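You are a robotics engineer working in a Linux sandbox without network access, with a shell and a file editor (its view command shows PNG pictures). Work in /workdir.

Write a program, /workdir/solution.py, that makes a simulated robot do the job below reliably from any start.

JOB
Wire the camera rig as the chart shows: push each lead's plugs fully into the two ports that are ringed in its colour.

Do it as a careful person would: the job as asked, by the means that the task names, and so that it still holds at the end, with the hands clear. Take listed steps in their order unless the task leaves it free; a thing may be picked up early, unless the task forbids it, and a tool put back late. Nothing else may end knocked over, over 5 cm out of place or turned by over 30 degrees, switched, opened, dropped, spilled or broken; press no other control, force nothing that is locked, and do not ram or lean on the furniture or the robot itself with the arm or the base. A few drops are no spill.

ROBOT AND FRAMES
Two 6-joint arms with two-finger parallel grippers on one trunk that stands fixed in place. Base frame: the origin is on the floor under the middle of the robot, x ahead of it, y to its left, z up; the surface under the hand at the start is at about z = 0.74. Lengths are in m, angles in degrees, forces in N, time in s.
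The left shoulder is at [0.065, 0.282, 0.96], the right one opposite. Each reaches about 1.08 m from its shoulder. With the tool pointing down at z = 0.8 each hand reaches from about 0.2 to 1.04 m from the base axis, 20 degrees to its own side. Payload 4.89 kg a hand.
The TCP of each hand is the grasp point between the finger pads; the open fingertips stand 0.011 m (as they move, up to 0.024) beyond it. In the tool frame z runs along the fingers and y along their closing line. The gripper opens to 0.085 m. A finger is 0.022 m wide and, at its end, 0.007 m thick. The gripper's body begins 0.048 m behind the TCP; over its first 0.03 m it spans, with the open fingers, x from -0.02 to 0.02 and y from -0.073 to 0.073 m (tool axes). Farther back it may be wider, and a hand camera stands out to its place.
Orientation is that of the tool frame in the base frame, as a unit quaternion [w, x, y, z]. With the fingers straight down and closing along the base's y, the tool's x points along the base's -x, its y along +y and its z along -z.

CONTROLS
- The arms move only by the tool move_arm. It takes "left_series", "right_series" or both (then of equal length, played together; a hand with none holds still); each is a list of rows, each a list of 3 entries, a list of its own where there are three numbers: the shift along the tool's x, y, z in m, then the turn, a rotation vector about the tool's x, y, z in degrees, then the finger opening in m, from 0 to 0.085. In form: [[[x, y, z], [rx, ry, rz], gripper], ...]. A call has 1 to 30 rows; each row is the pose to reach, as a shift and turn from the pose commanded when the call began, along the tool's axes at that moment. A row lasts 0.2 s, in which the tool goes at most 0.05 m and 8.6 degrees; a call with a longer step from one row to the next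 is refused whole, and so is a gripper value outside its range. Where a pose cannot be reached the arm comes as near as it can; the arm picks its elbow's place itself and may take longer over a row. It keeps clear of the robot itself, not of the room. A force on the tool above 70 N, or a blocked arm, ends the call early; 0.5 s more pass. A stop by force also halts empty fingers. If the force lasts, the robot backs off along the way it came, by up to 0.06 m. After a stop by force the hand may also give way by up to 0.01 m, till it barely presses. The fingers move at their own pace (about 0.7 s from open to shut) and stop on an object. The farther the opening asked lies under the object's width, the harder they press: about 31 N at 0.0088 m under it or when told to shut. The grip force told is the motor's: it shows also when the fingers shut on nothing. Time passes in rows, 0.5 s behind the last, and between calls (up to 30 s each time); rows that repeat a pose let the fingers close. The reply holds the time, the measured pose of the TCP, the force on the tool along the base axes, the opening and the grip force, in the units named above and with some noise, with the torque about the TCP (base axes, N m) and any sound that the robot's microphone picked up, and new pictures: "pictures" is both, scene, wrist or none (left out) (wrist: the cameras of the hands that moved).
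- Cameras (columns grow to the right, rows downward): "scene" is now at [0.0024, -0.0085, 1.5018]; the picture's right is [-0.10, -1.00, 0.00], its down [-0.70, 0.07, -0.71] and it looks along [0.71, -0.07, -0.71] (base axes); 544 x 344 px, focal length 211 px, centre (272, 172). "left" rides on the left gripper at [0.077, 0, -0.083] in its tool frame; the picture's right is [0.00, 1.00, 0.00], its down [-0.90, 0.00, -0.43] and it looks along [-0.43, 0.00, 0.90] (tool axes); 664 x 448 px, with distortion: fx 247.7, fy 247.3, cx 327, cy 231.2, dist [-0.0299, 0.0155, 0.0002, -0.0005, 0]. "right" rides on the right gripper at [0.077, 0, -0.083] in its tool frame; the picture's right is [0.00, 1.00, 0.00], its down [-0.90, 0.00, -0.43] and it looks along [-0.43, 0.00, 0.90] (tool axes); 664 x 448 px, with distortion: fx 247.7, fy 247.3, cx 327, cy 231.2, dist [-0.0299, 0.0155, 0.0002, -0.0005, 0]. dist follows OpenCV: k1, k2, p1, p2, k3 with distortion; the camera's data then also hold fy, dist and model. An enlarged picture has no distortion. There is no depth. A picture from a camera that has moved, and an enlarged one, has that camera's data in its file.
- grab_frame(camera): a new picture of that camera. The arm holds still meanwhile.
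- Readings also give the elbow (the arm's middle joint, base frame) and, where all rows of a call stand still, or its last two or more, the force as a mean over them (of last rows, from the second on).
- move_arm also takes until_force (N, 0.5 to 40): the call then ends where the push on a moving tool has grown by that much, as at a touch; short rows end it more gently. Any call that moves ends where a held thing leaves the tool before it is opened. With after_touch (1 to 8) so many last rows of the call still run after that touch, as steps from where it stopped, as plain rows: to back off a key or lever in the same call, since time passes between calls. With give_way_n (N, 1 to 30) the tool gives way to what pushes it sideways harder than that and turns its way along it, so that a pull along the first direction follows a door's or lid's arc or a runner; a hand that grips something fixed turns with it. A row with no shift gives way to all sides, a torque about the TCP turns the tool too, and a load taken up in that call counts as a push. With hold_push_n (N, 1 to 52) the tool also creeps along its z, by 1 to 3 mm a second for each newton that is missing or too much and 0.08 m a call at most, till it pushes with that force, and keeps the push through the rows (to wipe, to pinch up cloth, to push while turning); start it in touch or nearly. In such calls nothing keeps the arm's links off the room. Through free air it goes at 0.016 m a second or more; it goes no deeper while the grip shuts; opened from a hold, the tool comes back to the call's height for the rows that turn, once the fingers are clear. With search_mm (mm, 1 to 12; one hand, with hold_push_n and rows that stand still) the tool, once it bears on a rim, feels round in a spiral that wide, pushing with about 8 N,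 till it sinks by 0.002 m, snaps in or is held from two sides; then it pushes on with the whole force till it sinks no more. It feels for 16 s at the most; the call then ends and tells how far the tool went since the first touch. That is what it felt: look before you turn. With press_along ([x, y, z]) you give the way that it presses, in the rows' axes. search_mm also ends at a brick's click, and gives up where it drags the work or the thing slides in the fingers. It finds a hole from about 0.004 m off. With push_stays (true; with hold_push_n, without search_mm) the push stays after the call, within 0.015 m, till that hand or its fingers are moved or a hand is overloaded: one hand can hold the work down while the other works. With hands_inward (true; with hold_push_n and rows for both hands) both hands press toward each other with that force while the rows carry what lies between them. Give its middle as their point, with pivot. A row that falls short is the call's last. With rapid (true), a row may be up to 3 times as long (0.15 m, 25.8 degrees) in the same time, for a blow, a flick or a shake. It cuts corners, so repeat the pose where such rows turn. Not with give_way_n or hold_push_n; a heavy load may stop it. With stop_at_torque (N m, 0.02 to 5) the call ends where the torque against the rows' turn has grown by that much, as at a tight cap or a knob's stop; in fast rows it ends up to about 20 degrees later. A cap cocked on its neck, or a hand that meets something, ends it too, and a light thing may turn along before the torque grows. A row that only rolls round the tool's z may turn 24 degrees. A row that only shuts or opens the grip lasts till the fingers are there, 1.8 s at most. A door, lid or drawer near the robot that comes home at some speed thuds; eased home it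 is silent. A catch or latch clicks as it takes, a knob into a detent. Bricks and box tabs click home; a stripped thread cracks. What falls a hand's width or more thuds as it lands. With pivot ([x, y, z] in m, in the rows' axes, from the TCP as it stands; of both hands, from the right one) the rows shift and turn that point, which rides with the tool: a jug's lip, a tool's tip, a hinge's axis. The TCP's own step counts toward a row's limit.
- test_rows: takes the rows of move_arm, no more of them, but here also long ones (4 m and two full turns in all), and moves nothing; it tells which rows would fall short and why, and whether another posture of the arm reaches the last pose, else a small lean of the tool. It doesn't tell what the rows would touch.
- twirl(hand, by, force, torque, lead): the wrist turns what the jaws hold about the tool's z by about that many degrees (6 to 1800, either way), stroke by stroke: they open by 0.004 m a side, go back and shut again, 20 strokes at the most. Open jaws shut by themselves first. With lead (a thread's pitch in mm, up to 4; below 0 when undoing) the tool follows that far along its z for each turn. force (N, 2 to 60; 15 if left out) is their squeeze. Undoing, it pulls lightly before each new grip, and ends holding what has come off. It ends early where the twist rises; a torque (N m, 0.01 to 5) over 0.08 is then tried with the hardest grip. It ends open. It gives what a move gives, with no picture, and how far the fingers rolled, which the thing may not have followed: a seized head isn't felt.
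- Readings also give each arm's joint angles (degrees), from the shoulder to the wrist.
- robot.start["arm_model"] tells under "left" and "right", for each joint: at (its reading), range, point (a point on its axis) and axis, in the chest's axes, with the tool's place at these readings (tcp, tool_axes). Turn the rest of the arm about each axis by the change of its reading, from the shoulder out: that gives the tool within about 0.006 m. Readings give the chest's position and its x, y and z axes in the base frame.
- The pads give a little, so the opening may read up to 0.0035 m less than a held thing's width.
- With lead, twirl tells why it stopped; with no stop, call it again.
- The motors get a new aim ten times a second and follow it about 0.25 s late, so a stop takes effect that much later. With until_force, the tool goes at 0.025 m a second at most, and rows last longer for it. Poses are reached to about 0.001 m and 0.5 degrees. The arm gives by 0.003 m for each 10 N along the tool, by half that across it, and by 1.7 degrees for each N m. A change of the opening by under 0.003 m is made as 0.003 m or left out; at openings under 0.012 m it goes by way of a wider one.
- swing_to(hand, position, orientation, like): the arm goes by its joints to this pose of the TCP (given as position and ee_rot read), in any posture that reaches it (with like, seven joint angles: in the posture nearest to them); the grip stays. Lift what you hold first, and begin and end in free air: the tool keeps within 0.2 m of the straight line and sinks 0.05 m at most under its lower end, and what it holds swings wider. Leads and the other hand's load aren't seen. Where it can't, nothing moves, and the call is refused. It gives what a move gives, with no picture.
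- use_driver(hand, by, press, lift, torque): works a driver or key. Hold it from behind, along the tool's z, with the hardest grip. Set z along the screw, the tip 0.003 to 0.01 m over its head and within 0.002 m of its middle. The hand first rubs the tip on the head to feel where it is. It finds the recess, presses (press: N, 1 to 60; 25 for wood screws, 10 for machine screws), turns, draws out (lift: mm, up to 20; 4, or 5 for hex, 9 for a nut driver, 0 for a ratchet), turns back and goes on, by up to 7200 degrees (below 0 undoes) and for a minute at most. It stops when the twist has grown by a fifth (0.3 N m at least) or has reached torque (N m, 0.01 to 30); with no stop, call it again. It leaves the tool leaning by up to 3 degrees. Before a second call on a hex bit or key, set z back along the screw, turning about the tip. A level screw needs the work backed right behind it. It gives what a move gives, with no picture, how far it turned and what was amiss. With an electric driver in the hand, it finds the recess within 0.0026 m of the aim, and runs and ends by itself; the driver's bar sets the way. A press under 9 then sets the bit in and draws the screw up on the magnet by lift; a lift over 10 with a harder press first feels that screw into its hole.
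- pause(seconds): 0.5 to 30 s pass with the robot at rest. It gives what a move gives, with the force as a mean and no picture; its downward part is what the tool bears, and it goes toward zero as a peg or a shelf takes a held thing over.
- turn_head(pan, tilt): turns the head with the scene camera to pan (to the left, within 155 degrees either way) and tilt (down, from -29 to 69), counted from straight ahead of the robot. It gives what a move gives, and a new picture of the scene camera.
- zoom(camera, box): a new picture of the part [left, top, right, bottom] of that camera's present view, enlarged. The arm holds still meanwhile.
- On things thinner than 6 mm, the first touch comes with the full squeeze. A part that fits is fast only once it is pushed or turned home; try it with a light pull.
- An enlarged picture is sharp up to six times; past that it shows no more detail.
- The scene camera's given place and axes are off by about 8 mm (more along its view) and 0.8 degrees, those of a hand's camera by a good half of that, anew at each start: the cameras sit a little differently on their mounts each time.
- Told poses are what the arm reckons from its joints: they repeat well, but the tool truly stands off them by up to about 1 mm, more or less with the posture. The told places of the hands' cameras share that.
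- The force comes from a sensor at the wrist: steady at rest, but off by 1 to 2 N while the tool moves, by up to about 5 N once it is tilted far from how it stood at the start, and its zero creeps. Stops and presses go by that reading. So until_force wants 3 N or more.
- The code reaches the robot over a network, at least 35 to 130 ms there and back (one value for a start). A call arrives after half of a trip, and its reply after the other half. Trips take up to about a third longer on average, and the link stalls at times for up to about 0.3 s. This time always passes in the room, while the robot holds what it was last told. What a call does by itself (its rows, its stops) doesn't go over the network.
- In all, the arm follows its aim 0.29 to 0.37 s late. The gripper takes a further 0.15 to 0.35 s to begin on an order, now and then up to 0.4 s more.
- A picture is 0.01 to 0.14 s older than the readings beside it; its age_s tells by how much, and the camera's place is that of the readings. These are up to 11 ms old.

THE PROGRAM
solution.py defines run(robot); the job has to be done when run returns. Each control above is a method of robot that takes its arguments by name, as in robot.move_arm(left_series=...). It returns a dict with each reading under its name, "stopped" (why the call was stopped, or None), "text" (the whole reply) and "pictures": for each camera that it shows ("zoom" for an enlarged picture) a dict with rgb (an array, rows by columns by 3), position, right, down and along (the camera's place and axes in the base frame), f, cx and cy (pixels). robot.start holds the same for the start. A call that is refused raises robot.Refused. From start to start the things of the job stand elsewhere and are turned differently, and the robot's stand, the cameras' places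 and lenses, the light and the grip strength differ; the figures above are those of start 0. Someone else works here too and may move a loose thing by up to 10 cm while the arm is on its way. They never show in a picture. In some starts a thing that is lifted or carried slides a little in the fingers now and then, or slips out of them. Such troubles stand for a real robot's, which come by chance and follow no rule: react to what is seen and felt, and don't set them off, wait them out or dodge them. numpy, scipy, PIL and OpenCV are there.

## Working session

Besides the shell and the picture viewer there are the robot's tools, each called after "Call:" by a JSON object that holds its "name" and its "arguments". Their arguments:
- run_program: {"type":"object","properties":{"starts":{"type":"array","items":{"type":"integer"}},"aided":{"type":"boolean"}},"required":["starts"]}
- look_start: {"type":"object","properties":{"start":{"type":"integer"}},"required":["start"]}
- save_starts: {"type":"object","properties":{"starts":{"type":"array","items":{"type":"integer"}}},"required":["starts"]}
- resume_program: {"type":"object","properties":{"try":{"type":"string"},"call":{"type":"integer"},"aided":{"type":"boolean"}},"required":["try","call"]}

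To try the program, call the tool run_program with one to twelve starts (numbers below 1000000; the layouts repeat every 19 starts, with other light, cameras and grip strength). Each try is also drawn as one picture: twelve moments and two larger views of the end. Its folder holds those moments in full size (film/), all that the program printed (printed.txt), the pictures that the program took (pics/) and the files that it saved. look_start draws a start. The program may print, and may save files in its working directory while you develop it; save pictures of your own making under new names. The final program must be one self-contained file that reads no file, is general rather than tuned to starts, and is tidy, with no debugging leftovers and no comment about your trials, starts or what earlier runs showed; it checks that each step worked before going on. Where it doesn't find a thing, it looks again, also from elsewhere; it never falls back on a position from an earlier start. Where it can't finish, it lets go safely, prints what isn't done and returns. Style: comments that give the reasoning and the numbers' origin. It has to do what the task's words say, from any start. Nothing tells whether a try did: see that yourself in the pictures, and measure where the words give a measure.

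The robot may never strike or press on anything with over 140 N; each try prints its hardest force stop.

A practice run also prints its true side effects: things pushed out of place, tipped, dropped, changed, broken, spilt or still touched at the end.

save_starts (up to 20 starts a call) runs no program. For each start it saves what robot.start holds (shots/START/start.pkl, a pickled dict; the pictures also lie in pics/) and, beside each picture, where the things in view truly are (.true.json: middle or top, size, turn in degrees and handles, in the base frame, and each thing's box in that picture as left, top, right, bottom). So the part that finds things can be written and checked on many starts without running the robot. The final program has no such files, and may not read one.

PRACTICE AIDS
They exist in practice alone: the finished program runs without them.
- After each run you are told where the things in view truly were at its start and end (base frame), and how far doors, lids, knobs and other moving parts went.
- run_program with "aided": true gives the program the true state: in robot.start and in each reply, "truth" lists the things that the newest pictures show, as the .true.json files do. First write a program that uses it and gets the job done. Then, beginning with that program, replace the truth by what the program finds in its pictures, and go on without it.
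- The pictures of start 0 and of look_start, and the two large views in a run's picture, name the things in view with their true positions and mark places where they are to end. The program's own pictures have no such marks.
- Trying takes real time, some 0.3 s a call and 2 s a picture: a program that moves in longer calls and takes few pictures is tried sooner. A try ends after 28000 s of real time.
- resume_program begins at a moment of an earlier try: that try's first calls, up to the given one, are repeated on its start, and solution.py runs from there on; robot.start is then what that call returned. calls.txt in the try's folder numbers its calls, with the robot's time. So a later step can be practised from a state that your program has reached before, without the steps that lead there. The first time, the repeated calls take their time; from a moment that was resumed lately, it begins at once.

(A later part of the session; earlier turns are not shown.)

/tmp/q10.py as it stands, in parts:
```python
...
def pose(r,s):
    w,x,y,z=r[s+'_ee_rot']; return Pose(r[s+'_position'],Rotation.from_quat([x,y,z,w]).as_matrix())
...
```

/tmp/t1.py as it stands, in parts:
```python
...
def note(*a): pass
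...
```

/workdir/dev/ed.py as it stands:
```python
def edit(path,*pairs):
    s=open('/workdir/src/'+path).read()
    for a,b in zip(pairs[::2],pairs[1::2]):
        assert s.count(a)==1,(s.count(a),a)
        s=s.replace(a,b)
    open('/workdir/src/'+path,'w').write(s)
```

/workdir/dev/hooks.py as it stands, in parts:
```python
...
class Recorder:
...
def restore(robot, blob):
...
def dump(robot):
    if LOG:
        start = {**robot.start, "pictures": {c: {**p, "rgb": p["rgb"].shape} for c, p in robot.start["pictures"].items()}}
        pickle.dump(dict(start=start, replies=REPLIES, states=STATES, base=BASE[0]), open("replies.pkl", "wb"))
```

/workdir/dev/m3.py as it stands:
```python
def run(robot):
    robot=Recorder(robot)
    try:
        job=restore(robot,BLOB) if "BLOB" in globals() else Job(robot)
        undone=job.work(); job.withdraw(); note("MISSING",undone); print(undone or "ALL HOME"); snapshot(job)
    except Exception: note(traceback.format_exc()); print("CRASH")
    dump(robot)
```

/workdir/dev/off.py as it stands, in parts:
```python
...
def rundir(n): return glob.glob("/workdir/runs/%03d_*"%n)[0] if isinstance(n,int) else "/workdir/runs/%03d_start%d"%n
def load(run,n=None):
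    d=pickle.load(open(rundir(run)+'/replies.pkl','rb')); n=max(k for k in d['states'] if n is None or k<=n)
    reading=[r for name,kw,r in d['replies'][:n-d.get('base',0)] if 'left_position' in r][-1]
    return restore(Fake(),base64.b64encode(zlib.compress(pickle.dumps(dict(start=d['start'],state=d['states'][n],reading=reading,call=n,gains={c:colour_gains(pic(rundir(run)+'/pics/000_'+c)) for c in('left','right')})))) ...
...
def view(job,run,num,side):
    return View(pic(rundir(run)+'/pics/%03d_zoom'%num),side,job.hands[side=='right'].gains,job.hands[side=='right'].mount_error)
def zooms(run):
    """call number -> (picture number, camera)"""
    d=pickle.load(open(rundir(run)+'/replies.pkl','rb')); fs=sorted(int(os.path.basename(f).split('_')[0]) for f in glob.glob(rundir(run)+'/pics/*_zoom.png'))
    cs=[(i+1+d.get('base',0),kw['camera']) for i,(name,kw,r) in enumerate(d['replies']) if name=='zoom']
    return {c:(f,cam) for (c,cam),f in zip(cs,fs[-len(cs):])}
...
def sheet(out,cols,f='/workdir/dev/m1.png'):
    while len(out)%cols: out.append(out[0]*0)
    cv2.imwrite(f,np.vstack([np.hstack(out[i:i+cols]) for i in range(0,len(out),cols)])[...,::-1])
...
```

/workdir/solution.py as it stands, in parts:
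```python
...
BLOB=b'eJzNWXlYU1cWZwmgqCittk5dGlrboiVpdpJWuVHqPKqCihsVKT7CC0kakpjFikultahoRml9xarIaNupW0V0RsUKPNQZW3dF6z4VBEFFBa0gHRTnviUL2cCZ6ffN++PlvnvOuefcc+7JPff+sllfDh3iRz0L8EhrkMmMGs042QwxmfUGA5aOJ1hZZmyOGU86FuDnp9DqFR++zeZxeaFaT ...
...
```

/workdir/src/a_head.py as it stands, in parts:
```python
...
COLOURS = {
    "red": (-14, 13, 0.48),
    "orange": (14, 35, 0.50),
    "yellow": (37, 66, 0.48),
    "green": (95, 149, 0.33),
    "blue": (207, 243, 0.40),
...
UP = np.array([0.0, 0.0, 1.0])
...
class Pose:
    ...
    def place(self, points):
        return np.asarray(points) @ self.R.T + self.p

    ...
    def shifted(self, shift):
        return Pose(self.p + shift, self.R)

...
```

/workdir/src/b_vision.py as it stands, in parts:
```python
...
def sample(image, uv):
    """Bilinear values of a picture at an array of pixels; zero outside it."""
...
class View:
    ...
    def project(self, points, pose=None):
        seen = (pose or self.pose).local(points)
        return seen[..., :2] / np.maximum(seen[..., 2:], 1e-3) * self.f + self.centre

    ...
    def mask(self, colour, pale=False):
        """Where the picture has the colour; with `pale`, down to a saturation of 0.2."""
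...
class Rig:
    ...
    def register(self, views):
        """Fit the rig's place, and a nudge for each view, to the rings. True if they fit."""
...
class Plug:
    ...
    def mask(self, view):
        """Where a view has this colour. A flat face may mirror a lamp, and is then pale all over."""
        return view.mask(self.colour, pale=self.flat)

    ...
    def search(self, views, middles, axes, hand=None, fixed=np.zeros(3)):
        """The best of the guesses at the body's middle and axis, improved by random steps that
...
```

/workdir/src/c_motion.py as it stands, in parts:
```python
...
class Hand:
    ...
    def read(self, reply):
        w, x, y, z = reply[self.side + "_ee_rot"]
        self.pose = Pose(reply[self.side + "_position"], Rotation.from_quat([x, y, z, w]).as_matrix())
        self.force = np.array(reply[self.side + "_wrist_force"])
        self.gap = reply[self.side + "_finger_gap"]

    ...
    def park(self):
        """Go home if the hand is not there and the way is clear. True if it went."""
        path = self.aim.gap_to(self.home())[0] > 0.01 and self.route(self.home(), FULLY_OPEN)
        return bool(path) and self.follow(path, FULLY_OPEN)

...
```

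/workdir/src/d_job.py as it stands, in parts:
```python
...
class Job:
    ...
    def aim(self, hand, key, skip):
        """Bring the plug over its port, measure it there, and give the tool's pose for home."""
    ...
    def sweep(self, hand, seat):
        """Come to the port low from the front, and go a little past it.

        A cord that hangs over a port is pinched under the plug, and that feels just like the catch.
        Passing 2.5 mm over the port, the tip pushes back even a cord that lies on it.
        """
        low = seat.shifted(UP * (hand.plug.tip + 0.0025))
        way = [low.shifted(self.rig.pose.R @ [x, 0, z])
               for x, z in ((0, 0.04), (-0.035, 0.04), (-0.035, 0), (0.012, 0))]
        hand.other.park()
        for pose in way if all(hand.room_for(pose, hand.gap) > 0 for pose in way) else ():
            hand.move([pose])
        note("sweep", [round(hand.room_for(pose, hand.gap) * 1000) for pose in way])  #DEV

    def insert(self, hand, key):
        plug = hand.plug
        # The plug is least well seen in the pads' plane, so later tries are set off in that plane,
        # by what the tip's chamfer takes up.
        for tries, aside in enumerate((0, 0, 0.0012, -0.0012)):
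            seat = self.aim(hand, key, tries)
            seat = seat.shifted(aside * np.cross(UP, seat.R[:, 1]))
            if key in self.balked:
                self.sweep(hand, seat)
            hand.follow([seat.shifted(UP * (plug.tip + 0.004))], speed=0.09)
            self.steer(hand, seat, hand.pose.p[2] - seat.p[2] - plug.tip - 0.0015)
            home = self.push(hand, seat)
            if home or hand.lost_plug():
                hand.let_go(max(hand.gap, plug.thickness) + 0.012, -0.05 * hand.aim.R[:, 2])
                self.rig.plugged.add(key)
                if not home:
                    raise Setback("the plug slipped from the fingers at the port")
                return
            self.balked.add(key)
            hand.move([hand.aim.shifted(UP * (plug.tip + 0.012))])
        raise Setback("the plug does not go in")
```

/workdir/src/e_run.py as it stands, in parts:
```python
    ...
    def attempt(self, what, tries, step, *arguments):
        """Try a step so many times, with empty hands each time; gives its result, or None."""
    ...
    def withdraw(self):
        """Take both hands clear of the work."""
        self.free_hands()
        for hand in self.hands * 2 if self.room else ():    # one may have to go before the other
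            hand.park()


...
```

```bash
cd /workdir && grep -v "register\|standing" runs/032_start2044/log.txt | cut -c1-170 | head -60
```

```text
 399.1 #286 find 9.8 [ 1.  -0.1  0. ]
 401.9 #288 find 9.5 [-1.   0.1  0. ]
 406.9 #291 find 9.9 [ 1.  -0.1  0. ]
 409.9 #293 find 9.7 [-1.   0.1  0. ]
 417.0 #297 lying yellow left mid [0.6992 0.2507 0.7512] rig [ 42. 306.] tail -36 pitch 0 roll 0 share 1.00
 417.0 #297 any grasp (0, 14, np.float64(0.0)) least depth 0.00
 419.2 #299 lying2 yellow mid [0.6993 0.2512 0.7509] rig [ 42. 306.] tail -36 pitch 0 roll 0 share 1.00
 419.2 #299 any grasp (0, 14, np.float64(0.0)) least depth 0.00
 419.2 #299 spot mid [ 0.5969 -0.1087  0.7495] rig [-99. -40.] tail 25 pitch -0 roll 0 15
 424.3 #302    call left 5 stopped in row 5 (left hand): the force on the tool changed by as much [] F [-0.6 -0.7  1.4] gap 0.0185
 424.3 #302 descent short -2.0 miss [ 0.1  0.7 -2. ] z 4.9 [-0.6 -0.7  1.4]
 438.2 #308    call left 6 stopped in row 6 (left hand): the force on the tool changed by as much [] F [-0.3 -0.7  1. ] gap 0.0116
 438.2 #308 put down short 1.6
 443.4 #313 lying yellow left mid [ 0.6843 -0.0314  0.7436] rig [-4. 27.] tail 88 pitch -21 roll 3 share 0.37
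 443.4 #314 lying yellow left mid [0.7122 0.0379 0.7471] rig [31. 93.] tail 123 pitch -31 roll 1 share 0.00
 443.4 #315 lying yellow left mid [0.7884 0.0418 0.7343] rig [107.  88.] tail 171 pitch 3 roll 0 share 0.39
 446.3 #318 lying yellow left mid [ 0.6027 -0.1047  0.7472] rig [-93. -37.] tail 50 pitch -9 roll 0 share 1.00
 446.3 #318 ready grasp tilt 45 back 21.0 spare 5.4 depth 0.00
 449.0 #320 lying2 yellow mid [ 0.6031 -0.105   0.7475] rig [-93. -37.] tail 51 pitch -11 roll 0 share 0.99
 449.0 #320 ready grasp tilt 50 back 19.0 spare 4.1 depth 0.00
 453.9 #323 descent short -2.8 miss [-0.1 -0.2 -2.8] z 1.7 [ 0.1 -0.3  1.1]
 457.5 #327 find 6.2 [0. 0. 0.]
 468.9 #333 sight ('yellow', 'hub') share 1.00 moved in hand [ 1.5 -0.1 -0.6] [0.  0.5 0. ] y -0.1 spare 3.0
 472.1 #335   push left 15.4 off [-0.62 -0.27] F [0. 0. 0.] turn 0.08 
 473.3 #336   push left 12.7 off [0.4  0.82] F [-1.  -1.2  2.5] turn 0.26 
 474.6 #337   push left 9.4 off [ 0.09 -0.44] F [-0.1  0.5  4.4] turn 0.31 
 475.8 #338   push left 5.9 off [-0.11 -0.17] F [-0.3  0.2  5.4] turn 0.39 
 477.1 #339   push left 5.0 off [-0.2  -0.16] F [-1.8  0.6  9.9] turn 0.38 
 478.3 #340    call left 3  ['heard: snap'] F [-2.4 -4.2  7.6] gap 0.0116
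 478.3 #340   push left -0.3 off [ 0.  -0.2] F [-0.6 -2.   7.3] turn 0.19 snap
 482.1 #343 DONE ('yellow', 'hub')
 487.8 #347 lying orange right mid [ 0.7314 -0.348   0.7477] rig [   8. -293.] tail 44 pitch -18 roll 0 share 0.91
 487.8 #347 ready grasp tilt 50 back 20.0 spare 5.1 depth 0.00
 490.4 #349 lying2 orange mid [ 0.7309 -0.3483  0.7495] rig [   7. -293.] tail 41 pitch -2 roll 0 share 0.98
 490.4 #349 ready grasp tilt 45 back 21.0 spare 5.4 depth 0.00
 495.2 #352    call right 5 stopped in row 5 (right hand): the force on the tool changed by as muc [] F [-0.1  0.7  0.3] gap 0.0192
 495.2 #352 descent short -0.9 miss [-0.3  0.1 -0.9] z 4.9 [-0.1  0.7  0.3]
 498.8 #356 find 9.0 [0.1 1.  0. ]
 518.5 #362 sight ('orange', 'hub') share 1.00 moved in hand [ 1.1 -0.5 -1.2] [-0.   2.3  0. ] y -0.5 spare 3.9
 521.6 #364   push left 15.6 off [-0.31  0.1 ] F [0. 0. 0.] turn 0.26 
 522.9 #365   push left 12.0 off [ 0.62 -0.03] F [ 0.  -0.3  1.2] turn 0.12 
 524.1 #366   push left 9.6 off [-0.1  -0.18] F [-0.2 -1.2  4.1] turn 0.75 
 525.4 #367   push left 5.8 off [ 0.32 -0.3 ] F [ 0.2 -0.9  3.8] turn 0.20 
 526.6 #368   push left 4.4 off [-0.02 -0.33] F [ 1.6 -0.7 10.2] turn 0.45 
 527.9 #369   push left 3.5 off [ 0.17 -0.2 ] F [-1.  -1.6 15.3] turn 0.39 
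 529.1 #370    call right 3  ['heard: snap'] F [ 1.6 -1.5 15.3] gap 0.012
 529.1 #370   push left -0.8 off [ 0.09 -0.24] F [-0.6 -1.8 14.5] turn 0.35 snap
 532.9 #373 DONE ('orange', 'hub')
 538.3 #377 lying purple left mid [0.6889 0.1884 0.7488] rig [ 24. 245.] tail -31 pitch -7 roll 0 share 0.99
 538.3 #377 ready grasp tilt 45 back 21.0 spare 5.4 depth 0.00
 540.9 #379 lying2 purple mid [0.6872 0.189  0.7509] rig [ 23. 246.] tail -31 pitch -4 roll 0 share 1.00
 540.9 #379 ready grasp tilt 45 back 21.0 spare 5.4 depth 0.00
 545.6 #382 descent short -2.8 miss [-0.7  0.5 -2.8] z 4.7 [-0.7 -0.4  3.8]
 549.4 #386 find 8.6 [-1.   0.1  0. ]
 571.5 #392 sight ('purple', 'hub') share 1.00 moved in hand [ 0.5  0.1 -0.7] [-0.   1.5  0. ] y 0.1 spare 3.5
 574.7 #394   push left 11.9 off [ 0.09 -0.17] F [0. 0. 0.] turn 0.18 
 575.9 #395   push left 8.5 off [-0.08 -0.18] F [ 0.6 -0.6  2.2] turn 0.50 
 577.2 #396   push left 6.8 off [-0.23 -0.42] F [ 1.2 -0.8  5.8] turn 0.31 
 578.4 #397   push left 4.5 off [ 0.1  -0.42] F [-1.9 -0.2 11.4] turn 0.30 
 579.7 #398   push left 3.7 off [ 0.14 -0.15] F [-0.5 -0.1 15.1] turn 0.61 
```

```bash
cd /workdir && python3 - <<'E'
import pickle
print(sorted(pickle.load(open('runs/028_start2044/replies.pkl','rb'))['states']))
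E
cat build.py; cat > dev/m6.py <<'E'
def run(robot):
    robot=Recorder(robot)
    try:
        job=restore(robot,BLOB); job.in_doubt=True
        job.attempt("yellow",3,job.wire,("yellow","hub")); job.withdraw(); print(("yellow","hub") in job.done)
    except Exception: note(traceback.format_exc()); print("CRASH")
    dump(robot)
E
python3 build.py dev/m6.py 028_start2044 420
```

```text
[26, 53, 81, 107, 134, 162, 189, 240, 283, 363, 420, 463, 506, 537, 565, 594, 624, 663, 676, 733, 764, 801, 831]
"""python3 build.py final | python3 build.py dev/main.py [run call]"""
import sys,glob,pickle,zlib,base64,re
src=''.join(open(f).read() for f in sorted(glob.glob('/workdir/src/[a-e]_*.py')))
if sys.argv[1]=='final':
    src=''.join(l for l in src.splitlines(True) if not l.rstrip().endswith('#DEV'))
else:
    src+='\n'+open('/workdir/dev/hooks.py').read()
    if len(sys.argv)>2:
        d=pickle.load(open('/workdir/runs/%s/replies.pkl'%sys.argv[2],'rb')); n=int(sys.argv[3])
        reading=[r for name,kw,r in d['replies'][:n-d.get('base',0)] if 'left_position' in r][-1]
        sys.path.insert(0,'/workdir/dev'); import off
        gains={c:off.colour_gains(off.pic('/workdir/runs/%s/pics/000_%s'%(sys.argv[2],c))) for c in('left','right')}
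        src+='BLOB=%r\n'%base64.b64encode(zlib.compress(pickle.dumps(dict(start=d['start'],state=d['states'][n],reading=reading,call=n,gains=gains))))
    src+=open(sys.argv[1]).read()
open('/workdir/solution.py','w').write(src); compile(src,'solution.py','exec')
```

Call:
{"name": "resume_program", "arguments": {"try": "028_start2044", "call": 420}}

```text
start 2044: the program ran to its end; ended at 830 s after 137 calls; force stops 0; side effects: none; picture: runs/033_start2044/film.png
truly, at the start (base frame, m): blue lead middle [0.749, 0.365, 0.746]; blue plug middle [0.632, 0.383, 0.75], turned -89.0 degrees; blue plug middle [0.632, 0.343, 0.75], turned -89.0 degrees; yellow lead middle [0.751, 0.284, 0.746]; yellow plug middle [0.631, 0.301, 0.75], turned -89.0 degrees; yellow plug middle [0.632, 0.261, 0.75], turned -89.0 degrees; purple lead middle [0.753, 0.202, 0.746]; purple plug middle [0.635, 0.219, 0.75], turned -89.0 degrees; purple plug middle [0.636, 0.179, 0.75], turned -89.0 degrees; red lead middle [0.778, -0.299, 0.746]; red plug middle [0.66, -0.28, 0.75], turned -90.0 degrees; red plug middle [0.661, -0.32, 0.75], turned -90.0 degrees; orange lead middle [0.778, -0.381, 0.746]; orange plug middle [0.658, -0.362, 0.75], turned -90.0 degrees; orange plug middle [0.659, -0.402, 0.75], turned -90.0 degrees; green lead middle [0.778, -0.464, 0.746]
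truly, at the end (base frame, m): blue lead middle [0.735, 0.13, 0.827]; blue plug middle [0.68, 0.052, 0.795], turned -84.0 degrees; blue plug middle [0.791, 0.09, 0.807], turned -82.0 degrees; yellow lead middle [0.739, 0.143, 0.823]; yellow plug middle [0.617, 0.187, 0.751], turned 9.0 degrees; yellow plug middle [0.796, 0.046, 0.804], turned -78.0 degrees; purple lead middle [0.817, 0.088, 0.792]; purple plug middle [0.689, 0.189, 0.751], turned -132.0 degrees; purple plug middle [0.802, -0.013, 0.812], turned -83.0 degrees; red lead middle [0.836, -0.174, 0.79]; red plug middle [0.809, -0.077, 0.8], turned -83.0 degrees; red plug middle [0.716, -0.282, 0.751], turned -40.0 degrees; orange lead middle [0.847, -0.233, 0.789]; orange plug middle [0.816, -0.137, 0.804], turned -83.0 degrees; orange plug middle [0.731, -0.348, 0.75], turned -49.0 degrees; green lead middle [0.76, -0.11, 0.802]
yellow: as the plug is held, the hand cannot bring it to the port
yellow: as the plug is held, the hand cannot bring it to the port
yellow: as the plug is held, the hand cannot bring it to the port
False
```

```bash
cd /workdir && grep -v "register\|standing" runs/033_start2044/log.txt | cut -c1-170 | head -70
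```

```text
 601.0 #423 find 9.3 [0.1 1.  0. ]
 603.9 #426 lying yellow left mid [0.6745 0.1655 0.7653] rig [  7. 223.] tail 144 pitch -62 roll 0 share 0.00
 603.9 #427 lying yellow left mid [0.6221 0.1918 0.751 ] rig [-42. 255.] tail -54 pitch -3 roll 0 share 1.00
 603.9 #427 ready grasp tilt 50 back 20.0 spare 5.1 depth 0.00
 607.1 #429 lying2 yellow mid [0.6218 0.1916 0.7513] rig [-42. 255.] tail -54 pitch -0 roll 0 share 1.00
 607.1 #429 ready grasp tilt 50 back 20.0 spare 5.1 depth 0.00
 611.8 #432 descent short -2.6 miss [-0.4 -0.4 -2.6] z 4.7 [-1.6 -0.5  4.6]
 615.4 #436 find 9.6 [-1.1 -0.9  0. ]
 633.8 #442 sight ('yellow', 'hub') share 1.00 moved in hand [-0.4  0.1 -0.4] [0.  1.5 0. ] y 0.1 spare 4.5
 636.9 #444   push left 15.4 off [ 0.13 -0.21] F [0. 0. 0.] turn 0.08 
 638.2 #445   push left 11.8 off [-0.17 -0.24] F [-0.8 -1.7  0.6] turn 0.18 
 639.4 #446   push left 10.0 off [-0.44 -0.23] F [-1.1 -3.1  3.8] turn 0.47 
 640.7 #447   push left 6.3 off [ 0.41 -0.14] F [-2.  -0.1  4.8] turn 0.36 
 641.9 #448   push left 5.5 off [-0.28 -0.01] F [0.5 0.2 9. ] turn 0.58 
 643.2 #449   push left 4.1 off [ 0.29 -0.26] F [-0.8  0.5 14. ] turn 0.47 
 644.4 #450   push left 2.1 off [ 0.4  -0.12] F [ 0.6  1.  18.2] turn 0.54 
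 645.7 #451   push left -2.1 off [-0.05 -0.08] F [ 2.3 -0.2 18.6] turn 0.11 
 651.3 #457 sight ('yellow', 'hub') share 0.98 moved in hand [ 0.1 -0.1 -4.8] [ 0.   0.8 -0. ] y -0.0 spare -0.4
 651.3 #457 SETBACK yellow as the plug is held, the hand cannot bring it to the port
 662.2 #460    call left 6 stopped in row 6 (left hand): the force on the tool changed by as much [] F [-1.4 -0.8  4.1] gap 0.0116
 662.2 #460 put down short 3.5
 670.0 #465 find 9.4 [0.1 1.  0. ]
 672.8 #468 lying yellow left mid [0.6201 0.1902 0.7511] rig [-44. 254.] tail -56 pitch -17 roll 0 share 0.94
 672.8 #468 ready grasp tilt 50 back 20.0 spare 5.1 depth 0.00
 675.8 #470 lying2 yellow mid [0.6196 0.1903 0.7524] rig [-45. 254.] tail -55 pitch -4 roll 0 share 1.00
 675.8 #470 ready grasp tilt 50 back 20.0 spare 5.1 depth 0.00
 680.7 #473 descent short -2.9 miss [ 0.1  0.  -2.9] z 6.0 [-1.4 -1.4  2.8]
 684.3 #477 find 9.5 [-2.1 -0.8  0. ]
 702.5 #483 sight ('yellow', 'hub') share 1.00 moved in hand [-0.8  0.1 -0.7] [ 0.   2.9 -0. ] y 0.1 spare 3.7
 712.0 #488 sweep [31, 47, 26, 13]
 714.5 #490   push left 16.5 off [-0.1  -0.04] F [0. 0. 0.] turn 0.29 
 715.7 #491   push left 12.1 off [-0.07 -0.15] F [ 0.3 -0.2  0.5] turn 0.46 
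 717.0 #492   push left 10.0 off [-0.14 -0.47] F [-0.5 -0.1  4.5] turn 0.31 
 718.2 #493   push left 6.6 off [-0.23 -0.03] F [-1.  -1.7  4.3] turn 0.45 
 719.5 #494   push left 5.3 off [-0.33 -0.59] F [-1.4  0.9  9.9] turn 0.67 
 720.8 #495   push left 3.8 off [ 0.14 -0.15] F [-1.1  0.  15.4] turn 0.61 
 722.0 #496   push left 2.2 off [-0.12 -0.21] F [-0.9 -1.2 18.5] turn 0.57 
 723.3 #497   push left -1.4 off [-0.23 -0.6 ] F [-1.2 -0.2 19.4] turn 0.24 
 724.5 #498   push left -3.4 off [-0.15 -0.53] F [ 0.4 -1.6 24.5] turn 0.14 
 731.2 #504 sight ('yellow', 'hub') share 0.96 moved in hand [ 0.2 -0.3 -5.4] [ 0. -1.  0.] y -0.2 spare -1.6
 731.2 #504 SETBACK yellow as the plug is held, the hand cannot bring it to the port
 742.2 #507    call left 6 stopped in row 6 (left hand): the force on the tool changed by as much [] F [-1.5 -1.   3.4] gap 0.0116
 742.2 #507 put down short 2.2
 750.2 #512 find 9.4 [0.1 1.  0. ]
 753.0 #515 lying yellow left mid [0.6173 0.1892 0.7519] rig [-47. 253.] tail -58 pitch -3 roll 0 share 1.00
 753.0 #515 ready grasp tilt 50 back 19.0 spare 4.1 depth 0.00
 756.2 #517 lying2 yellow mid [0.6171 0.1893 0.752 ] rig [-47. 253.] tail -58 pitch -3 roll 0 share 1.00
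 756.2 #517 ready grasp tilt 50 back 19.0 spare 4.1 depth 0.00
 760.9 #520 descent short -2.7 miss [-0.7 -0.7 -2.7] z 5.5 [-1.7 -1.6  3.2]
 764.7 #524 find 9.5 [-1.1 -0.9  0. ]
 783.1 #530 sight ('yellow', 'hub') share 1.00 moved in hand [-0.6  0.2 -0.8] [-0.  1. -0.] y 0.2 spare 3.3
 792.6 #535 sweep [31, 46, 26, 13]
 795.1 #537   push left 15.0 off [0.03 0.64] F [0. 0. 0.] turn 0.35 
 796.4 #538   push left 11.9 off [-0.37 -0.29] F [-0.4  0.6  0.6] turn 0.18 
 797.6 #539   push left 9.9 off [-0.24 -0.36] F [-2.4  1.2  4.3] turn 0.33 
 798.9 #540   push left 6.5 off [-0.17 -0.06] F [-0.9 -1.1  5.3] turn 0.35 
 800.1 #541   push left 5.2 off [-0.16 -0.51] F [-1.7  1.  10.9] turn 0.35 
 801.4 #542   push left 4.3 off [-0.58 -0.29] F [ 0.1 -0.6 14.5] turn 0.68 
 802.6 #543   push left 1.7 off [ 0.1  -0.54] F [-1.7 -0.5 18. ] turn 0.43 
 803.9 #544   push left -2.5 off [-0.66  0.03] F [-0.3 -2.7 17.6] turn 0.21 
 810.5 #550 sight ('yellow', 'hub') share 0.95 moved in hand [-0.2 -0.1 -4.4] [-0.  -1.5  0. ] y 0.1 spare -0.8
 810.5 #550 SETBACK yellow as the plug is held, the hand cannot bring it to the port
 821.7 #553    call left 6 stopped in row 6 (left hand): the force on the tool changed by as much [] F [-0.6 -0.9  4.2] gap 0.0116
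 821.7 #553 put down short 3.2
```

```bash
cd /workdir && python3 - <<'E'
import pickle
d=pickle.load(open('runs/033_start2044/replies.pkl','rb')); b=d['base']
g=lambda c:d['replies'][c-1-b]
for c in range(481,493): print(c,g(c)[0],list(g(c)[1]),g(c)[2].get('left_position'))
z=[g(482)[1],g(483)[1]]
moves=[g(c)[1] for c in range(485,493)]
open('solution.py','w').write('''def run(robot):
    def look():
        for k in %r: robot.zoom(**k)
    look()
    for m in %r:
        robot.move_arm(**m); look()
'''%(z,moves))
E
```

```text
481 move_arm ['right_series'] [0.6719, -0.0379, 0.8419]
482 zoom ['camera', 'box'] None
483 zoom ['camera', 'box'] None
484 move_arm ['right_series'] [0.6716, -0.0381, 0.8419]
485 move_arm ['left_series'] [0.67, -0.039, 0.8652]
486 move_arm ['left_series'] [0.6348, -0.0422, 0.8651]
487 move_arm ['left_series'] [0.6349, -0.0421, 0.825]
488 move_arm ['left_series'] [0.6817, -0.0374, 0.8245]
489 move_arm ['left_series'] [0.6697, -0.0385, 0.8256]
490 move_arm ['left_series'] [0.6696, -0.0385, 0.8249]
491 move_arm ['left_series'] [0.6696, -0.0384, 0.8205]
492 move_arm ['left_series'] [0.6695, -0.0389, 0.8183]
```

Call:
{"name": "resume_program", "arguments": {"try": "033_start2044", "call": 483}}

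```text
start 2044: the program ran to its end; ended at 716 s after 26 calls; force stops 0; side effects: rig yellow lead a is still touched; picture: runs/034_start2044/film.png
truly, at the start (base frame, m): blue lead middle [0.749, 0.365, 0.746]; blue plug middle [0.632, 0.383, 0.75], turned -89.0 degrees; blue plug middle [0.632, 0.343, 0.75], turned -89.0 degrees; yellow lead middle [0.751, 0.284, 0.746]; yellow plug middle [0.631, 0.301, 0.75], turned -89.0 degrees; yellow plug middle [0.632, 0.261, 0.75], turned -89.0 degrees; purple lead middle [0.753, 0.202, 0.746]; purple plug middle [0.635, 0.219, 0.75], turned -89.0 degrees; purple plug middle [0.636, 0.179, 0.75], turned -89.0 degrees; red lead middle [0.778, -0.299, 0.746]; red plug middle [0.66, -0.28, 0.75], turned -90.0 degrees; red plug middle [0.661, -0.32, 0.75], turned -90.0 degrees; orange lead middle [0.778, -0.381, 0.746]; orange plug middle [0.658, -0.362, 0.75], turned -90.0 degrees; orange plug middle [0.659, -0.402, 0.75], turned -90.0 degrees; green lead middle [0.778, -0.464, 0.746]
truly, at the end (base frame, m): blue lead middle [0.731, 0.13, 0.829]; blue plug middle [0.68, 0.052, 0.795], turned -83.0 degrees; blue plug middle [0.791, 0.09, 0.807], turned -82.0 degrees; yellow lead middle [0.721, 0.069, 0.837]; yellow plug middle [0.69, -0.036, 0.802], turned -27.0 degrees; yellow plug middle [0.796, 0.046, 0.804], turned -79.0 degrees; purple lead middle [0.817, 0.088, 0.792]; purple plug middle [0.689, 0.189, 0.751], turned -132.0 degrees; purple plug middle [0.802, -0.013, 0.812], turned -84.0 degrees; red lead middle [0.836, -0.174, 0.79]; red plug middle [0.809, -0.077, 0.8], turned -83.0 degrees; orange lead middle [0.847, -0.233, 0.789]; orange plug middle [0.816, -0.137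, 0.804], turned -82.0 degrees; green lead middle [0.76, -0.109, 0.801]; green plug middle [0.821, -0.18, 0.807], turned -86.0 degrees; green plug middle [0.685, 0.007, 0.795], turned 97.0 degrees
```

```bash
cd /workdir && python3 build.py dev/m3.py; python3 - <<'E'
import glob,cv2,numpy as np
fs=sorted(glob.glob('runs/034_start2044/pics/*zoom.png'),key=lambda f:int(f.split('/')[-1].split('_')[0]))[-18:]
ims=[cv2.resize(cv2.imread(f),(400,270),interpolation=cv2.INTER_AREA) for f in fs]
k=[0,1,2,3,4,5,6,7,8,9,10,11,12,13,16,17]
cv2.imwrite('dev/m1.png',np.vstack([np.hstack([ims[j] for j in k[i:i+4]]) for i in range(0,16,4)]))
E
```

```text
(no output)
```

View /workdir/dev/m1.png

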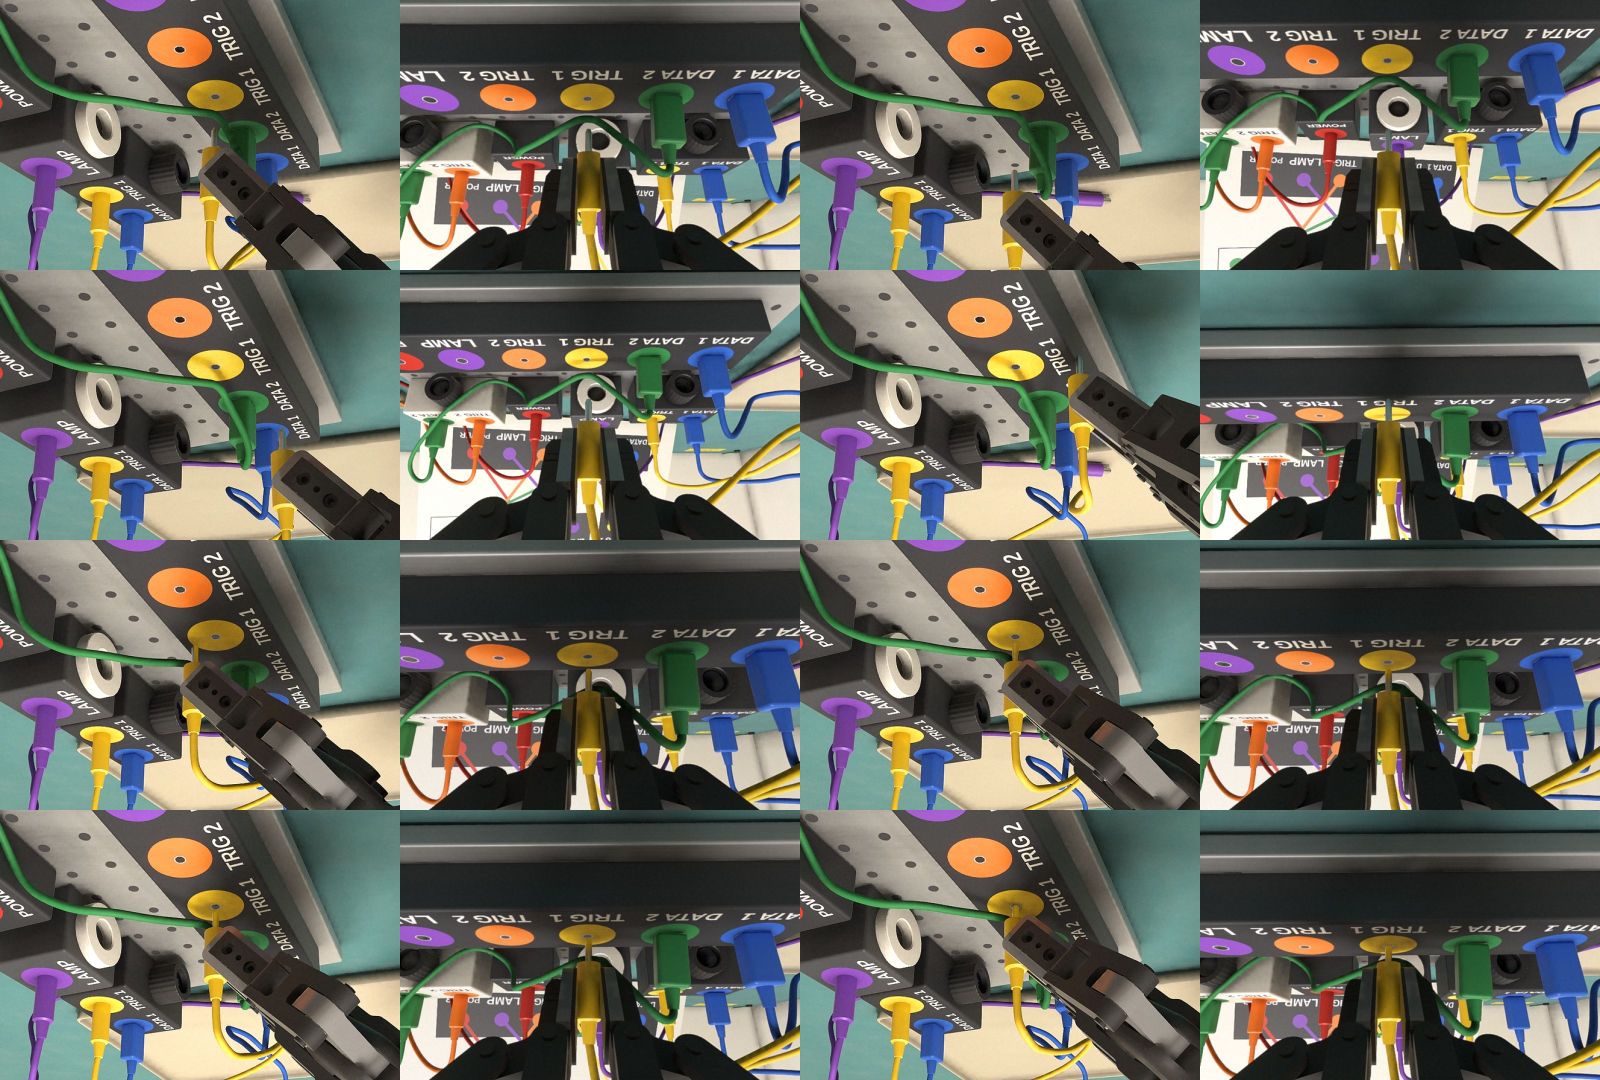

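```bash
cd /workdir && cat > /tmp/e1.py <<'E'
exec(open('/workdir/dev/ed.py').read())
edit('d_job.py','''        """Come to the port low from the front, and go a little past it.

        A cord that hangs over a port is pinched under the plug, and that feels just like the catch.
        Passing 2.5 mm over the port, the tip pushes back even a cord that lies on it.
        """
''','''        """Pass the plug's tip low over the port, from front to back, to push a cord off it.

        A cord that hangs over a port gets pinched under the plug, which feels just like the catch.
        The tip passes lower than a cord is thick, and goes on for 0.04 m, since a cord springs
        back by 0.015 m or so.
        """
''','''(-0.035, 0), (0.012, 0))]
        hand.other.park()
''','''(-0.035, 0), (0.04, 0), (0.02, 0))]
        hand.other.park()
''','''            seat = self.aim(hand, key, tries)
            seat = seat.shifted(aside * np.cross(UP, seat.R[:, 1]))
            if key in self.balked:
                self.sweep(hand, seat)
''','''            if key in self.balked:
                self.sweep(hand, self.aim(hand, key, tries))
            seat = self.aim(hand, key, tries)
            seat = seat.shifted(aside * np.cross(UP, seat.R[:, 1]))
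''')
E
python3 /tmp/e1.py; sed -i 's/job.in_doubt=True/job.in_doubt=True; job.balked={("yellow","hub")}/' dev/m6.py; python3 build.py dev/m6.py 028_start2044 506
```

```text
(no output)
```

Call:
{"name": "resume_program", "arguments": {"try": "028_start2044", "call": 506}}

```text
start 2044: the program ran to its end; ended at 809 s after 45 calls; force stops 0; side effects: none; picture: runs/035_start2044/film.png
truly, at the start (base frame, m): blue lead middle [0.749, 0.365, 0.746]; blue plug middle [0.632, 0.383, 0.75], turned -89.0 degrees; blue plug middle [0.632, 0.343, 0.75], turned -89.0 degrees; yellow lead middle [0.751, 0.284, 0.746]; yellow plug middle [0.631, 0.301, 0.75], turned -89.0 degrees; yellow plug middle [0.632, 0.261, 0.75], turned -89.0 degrees; purple lead middle [0.753, 0.202, 0.746]; purple plug middle [0.635, 0.219, 0.75], turned -89.0 degrees; purple plug middle [0.636, 0.179, 0.75], turned -89.0 degrees; red lead middle [0.778, -0.299, 0.746]; red plug middle [0.66, -0.28, 0.75], turned -90.0 degrees; red plug middle [0.661, -0.32, 0.75], turned -90.0 degrees; orange lead middle [0.778, -0.381, 0.746]; orange plug middle [0.658, -0.362, 0.75], turned -90.0 degrees; orange plug middle [0.659, -0.402, 0.75], turned -90.0 degrees; green lead middle [0.778, -0.464, 0.746]
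truly, at the end (base frame, m): blue lead middle [0.725, 0.127, 0.813]; blue plug middle [0.68, 0.052, 0.795], turned -83.0 degrees; blue plug middle [0.791, 0.09, 0.807], turned -82.0 degrees; yellow lead middle [0.72, 0.07, 0.838]; yellow plug middle [0.69, -0.036, 0.792], turned -5.0 degrees; yellow plug middle [0.796, 0.046, 0.804], turned -79.0 degrees; purple lead middle [0.817, 0.088, 0.792]; purple plug middle [0.689, 0.189, 0.751], turned -132.0 degrees; purple plug middle [0.802, -0.013, 0.812], turned -83.0 degrees; red lead middle [0.836, -0.174, 0.79]; red plug middle [0.809, -0.077, 0.8], turned -83.0 degrees; red plug middle [0.716, -0.282, 0.751], turned -40.0 degrees; orange lead middle [0.847, -0.233, 0.789]; orange plug middle [0.816, -0.137, 0.804], turned -83.0 degrees; orange plug middle [0.731, -0.348, 0.75], turned -49.0 degrees; green lead middle [0.76, -0.108, 0.802]
True
```

```bash
cd /workdir && grep -v "register\|standing" runs/035_start2044/log.txt | cut -c1-170 | head -50
```

```text
 741.0 #509 find 9.5 [0.1 1.  0. ]
 743.9 #512 lying yellow left mid [0.6182 0.1891 0.752 ] rig [-46. 253.] tail -57 pitch -3 roll 0 share 1.00
 743.9 #512 ready grasp tilt 50 back 19.0 spare 4.1 depth 0.00
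 747.1 #514 lying2 yellow mid [0.6179 0.1889 0.7519] rig [-46. 253.] tail -57 pitch -3 roll 0 share 1.00
 747.1 #514 ready grasp tilt 50 back 19.0 spare 4.1 depth 0.00
 751.8 #517 descent short -3.5 miss [-0.3  0.7 -3.5] z 4.7 [-1.2 -1.1  2.6]
 755.6 #521 find 9.6 [-1.1 -0.9  0. ]
 773.8 #527 sight ('yellow', 'hub') share 1.00 moved in hand [-0.4 -0.1 -1.1] [ 0.   1.4 -0. ] y -0.1 spare 2.0
 785.1 #533 sweep [30, 44, 24, 9, 9]
 788.9 #537 sight ('yellow', 'hub') share 1.00 moved in hand [-0.5  0.1  0.2] [ 0.  -0.2  0. ] y 0.0 spare 2.3
 792.0 #539   push left 16.1 off [0.02 0.07] F [0. 0. 0.] turn 0.47 
 793.3 #540   push left 11.8 off [-0.31  0.02] F [ 0.9 -0.6  0.6] turn 0.24 
 794.5 #541   push left 10.0 off [-0.09 -0.15] F [-2.5  0.3  4.8] turn 0.28 
 795.8 #542   push left 6.5 off [ 0.19 -0.29] F [0.2 1.  4.3] turn 0.31 
 797.1 #543   push left 5.3 off [-0.01  0.05] F [ 0.1 -1.1  9.6] turn 0.34 
 798.3 #544   push left 4.0 off [-0.23 -0.54] F [-1.7  2.1 14.8] turn 0.60 
 799.6 #545   push left 2.3 off [-0.56 -0.15] F [ 0.5 -0.9 18.4] turn 0.47 
 800.8 #546    call left 3  ['heard: snap'] F [-3.4 -2.2 18.9] gap 0.0116
 800.8 #546   push left -1.9 off [-0.08 -0.15] F [-0.6  0.1 19.1] turn 0.43 snap
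 804.6 #549 DONE ('yellow', 'hub')
```

```bash
cd /workdir && python3 - <<'E'
import glob,cv2,numpy as np
fs=sorted(glob.glob('runs/035_start2044/pics/*zoom.png'),key=lambda f:int(f.split('/')[-1].split('_')[0]))[-4:]
ims=[cv2.imread(f) for f in fs]
cv2.imwrite('dev/m1.png',np.vstack([np.hstack(ims[i:i+2]) for i in (0,2)]))
E
```

```text
(no output)
```

View /workdir/dev/m1.png

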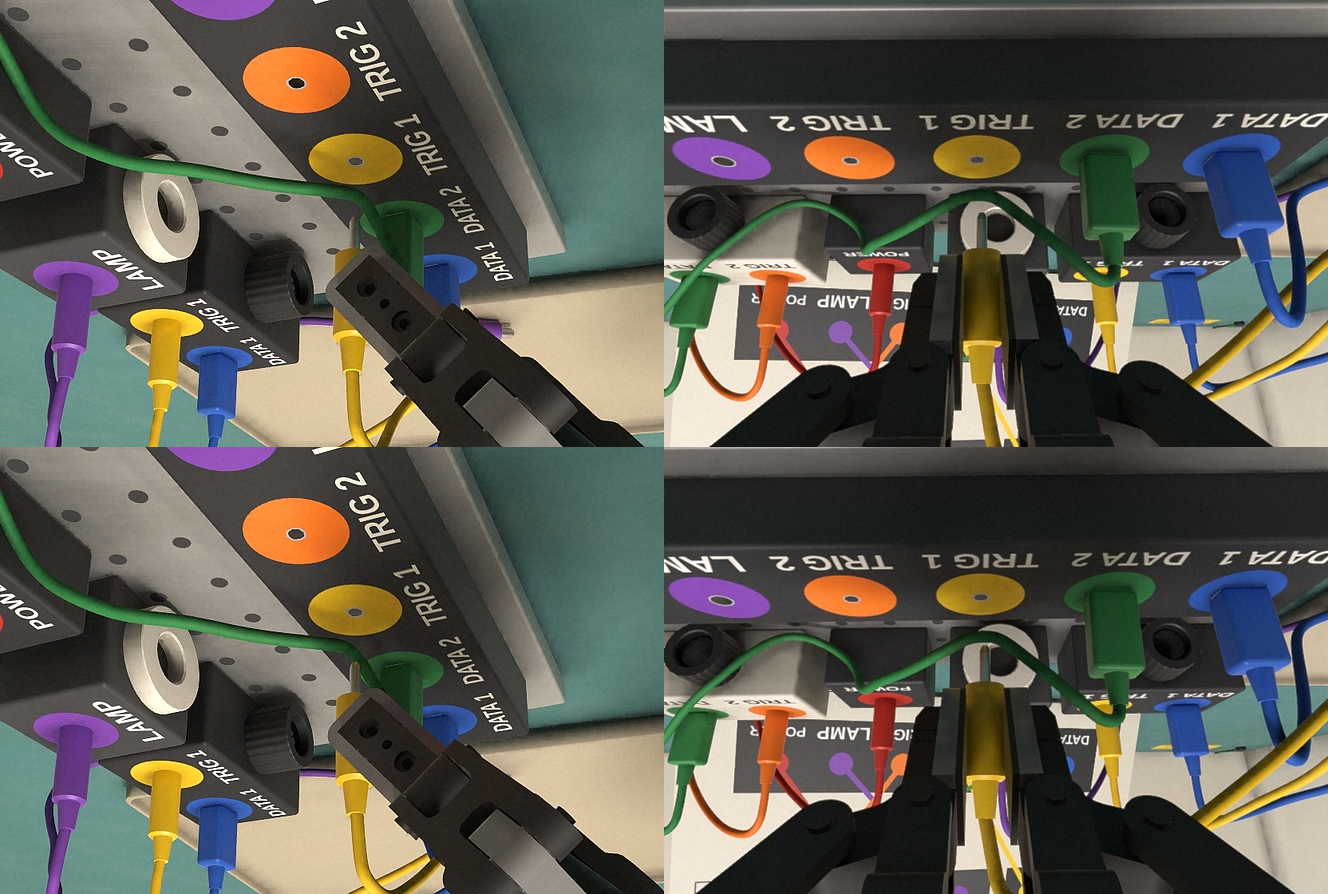

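```bash
cd /workdir && cat > dev/cross.py <<'E'
exec(open('/workdir/dev/off.py').read())
import re
def note(*a): pass
from multiprocessing import Pool
def one(f):
    m=re.search(r'(\d+)_start(\d+)',f); R=(int(m[1]),int(m[2])); rows=[]
    try: d=pickle.load(open(rundir(R)+'/replies.pkl','rb'))
    except Exception: return rows
    if not d['states']: return rows
    Z=zooms(R)
    for l in open(f):
        m=re.search(r"#(\d+) sight \('(\w+)', '(\w+)'\)",l)
        if not m: continue
        c=int(m[1]); key=(m[2],m[3]); job=load(R,c)
        views=[view(job,R,*Z[k]) for k in (c,c-1)]
        if not job.rig.register(views): continue
        top=job.plugs[key[0]].tip+job.HOVER+0.002
        pts=np.array([(x,y,z) for x in np.arange(-.008,.0081,.002) for y in np.arange(-.008,.0081,.002) for z in np.arange(.002,top,.002) if x*x+y*y<=.0081**2])
        col=job.rig.pose.place(job.rig.ports[key]+pts)
        res={k:np.min([sample(v.mask(k),v.project(col)) for v in views],0)>0.5 for k in COLOURS if k!=key[0]}
        k=max(res,key=lambda k:res[k].sum())
        rows.append((int(res[k].sum()),R,c,key,k,(pts[res[k]].mean(0)*1000).round() if res[k].any() else None))
    return rows
rows=sum(Pool(4).map(one,sorted(glob.glob('/workdir/runs/02[2358]_*/log.txt'))),[])
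rows.sort(key=lambda r:-r[0]); print(len(rows),sum(r[0]>0 for r in rows))
for r in rows[:50]: print(*r)
pickle.dump(rows,open('/tmp/cross.pkl','wb'))
E
nproc; time python3 dev/cross.py
```

```text
2Traceback (most recent call last):
  File "/workdir/dev/cross.py", line 24, in <module>
    rows=sum(Pool(4).map(one,sorted(glob.glob('/workdir/runs/02[2358]_*/log.txt'))),[])
             ~~~~~~~~~~~^^^^^^^^^^^^^^^^^^^^^^^^^^^^^^^^^^^^^^^^^^^^^^^^^^^^^^^^^^^
    return self._map_async(func, iterable, mapstar, chunksize).get()
           ~~~~~~~~~~~~~~~~~~~~~~~~~~~~~~~~~~~~~~~~~~~~~~~~~~~~~~~^^
    raise self._value
    put(task)
    ~~~^^^^^^
    self._send_bytes(_ForkingPickler.dumps(obj))
                     ~~~~~~~~~~~~~~~~~~~~~^^^^^
    cls(buf, protocol).dump(obj)
    ~~~~~~~~~~~~~~~~~~~~~~~^^^^^
_pickle.PicklingError: Can't pickle <function one at 0x7fde5056a340>: import of module 'replay' failed

real	0m1.129s
user	0m1.009s
sys	0m0.160s
```

```bash
cd /workdir && sed -i 's/Pool(4).map(one,/map(one,/' dev/cross.py && time python3 dev/cross.py
```

```text
644 22
83 (28, 2044) 643 ('yellow', 'hub') green [-0. -1. 14.]
79 (28, 2044) 442 ('yellow', 'hub') green [-0. -1. 16.]
78 (28, 2044) 415 ('yellow', 'hub') green [-0.  0. 16.]
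77 (28, 2044) 485 ('yellow', 'hub') green [ 0. -1. 15.]
73 (28, 2044) 458 ('yellow', 'hub') green [-0. -0. 15.]
73 (28, 2044) 501 ('yellow', 'hub') green [-0. -0. 15.]
62 (28, 2044) 712 ('yellow', 'hub') green [-1. -1. 14.]
54 (28, 2044) 728 ('yellow', 'hub') green [-2.  0. 15.]
53 (28, 2044) 399 ('yellow', 'hub') green [-2. -1. 23.]
52 (28, 2044) 658 ('yellow', 'hub') green [-2. -0. 14.]
27 (28, 2044) 338 ('yellow', 'hub') green [-1. -1. 27.]
20 (28, 2044) 358 ('yellow', 'hub') green [ 2. -2. 23.]
13 (28, 2044) 355 ('yellow', 'hub') green [ 3. -4. 24.]
12 (28, 2039) 372 ('purple', 'hub') green [ 6. -2. 12.]
10 (25, 2034) 344 ('purple', 'hub') green [-0. -6. 24.]
9 (28, 2044) 323 ('yellow', 'hub') green [ 4. -4. 29.]
4 (22, 2002) 471 ('red', 'hub') orange [-5.  4. 28.]
4 (25, 2034) 347 ('purple', 'hub') green [ 1. -7. 23.]
2 (25, 2035) 420 ('red', 'hub') orange [ 0. -4. 24.]
1 (22, 2001) 325 ('orange', 'hub') purple [-6.  2. 24.]
1 (25, 2027) 299 ('yellow', 'hub') orange [ 2.  0. 20.]
1 (25, 2034) 378 ('red', 'hub') green [ 0.  8. 28.]
0 (22, 2000) 43 ('purple', 'device') red None
0 (22, 2000) 70 ('yellow', 'device') red None
0 (22, 2000) 98 ('blue', 'device') red None
0 (22, 2000) 124 ('red', 'device') orange None
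0 (22, 2000) 151 ('orange', 'device') red None
0 (22, 2000) 179 ('green', 'device') red None
0 (22, 2000) 230 ('green', 'hub') red None
0 (22, 2000) 239 ('green', 'hub') red None
0 (22, 2000) 265 ('blue', 'hub') red None
0 (22, 2000) 292 ('yellow', 'hub') red None
0 (22, 2000) 319 ('orange', 'hub') red None
0 (22, 2000) 348 ('purple', 'hub') red None
0 (22, 2000) 375 ('red', 'hub') orange None
0 (22, 2001) 43 ('purple', 'device') red None
0 (22, 2001) 69 ('yellow', 'device') red None
0 (22, 2001) 97 ('blue', 'device') red None
0 (22, 2001) 123 ('red', 'device') orange None
0 (22, 2001) 150 ('orange', 'device') red None
0 (22, 2001) 178 ('green', 'device') red None
0 (22, 2001) 229 ('green', 'hub') red None
0 (22, 2001) 271 ('blue', 'hub') red None
0 (22, 2001) 298 ('yellow', 'hub') red None
0 (22, 2001) 353 ('purple', 'hub') red None
0 (22, 2001) 356 ('purple', 'hub') red None
0 (22, 2001) 382 ('red', 'hub') orange None
0 (22, 2001) 385 ('red', 'hub') orange None
0 (22, 2002) 43 ('purple', 'device') red None
0 (22, 2002) 70 ('yellow', 'device') red None
real	3m15.714s
user	3m3.937s
sys	0m7.913s
```

```bash
cd /workdir && cat > /tmp/b.py <<'E'
exec(open('/workdir/dev/off.py').read())
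out=[]
for R,c in (((28,2039),372),((25,2034),344),((22,2002),471),((25,2035),420),((22,2001),325),((25,2027),299)):
    Z=zooms(R)
    for k in (c-1,c): out.append(cv2.resize(np.array(Image.open(rundir(R)+'/pics/%03d_zoom.png'%Z[k][0]).convert('RGB')),(400,270),interpolation=cv2.INTER_AREA))
sheet(out,4)
E
python3 /tmp/b.py
```

```text
(no output)
```

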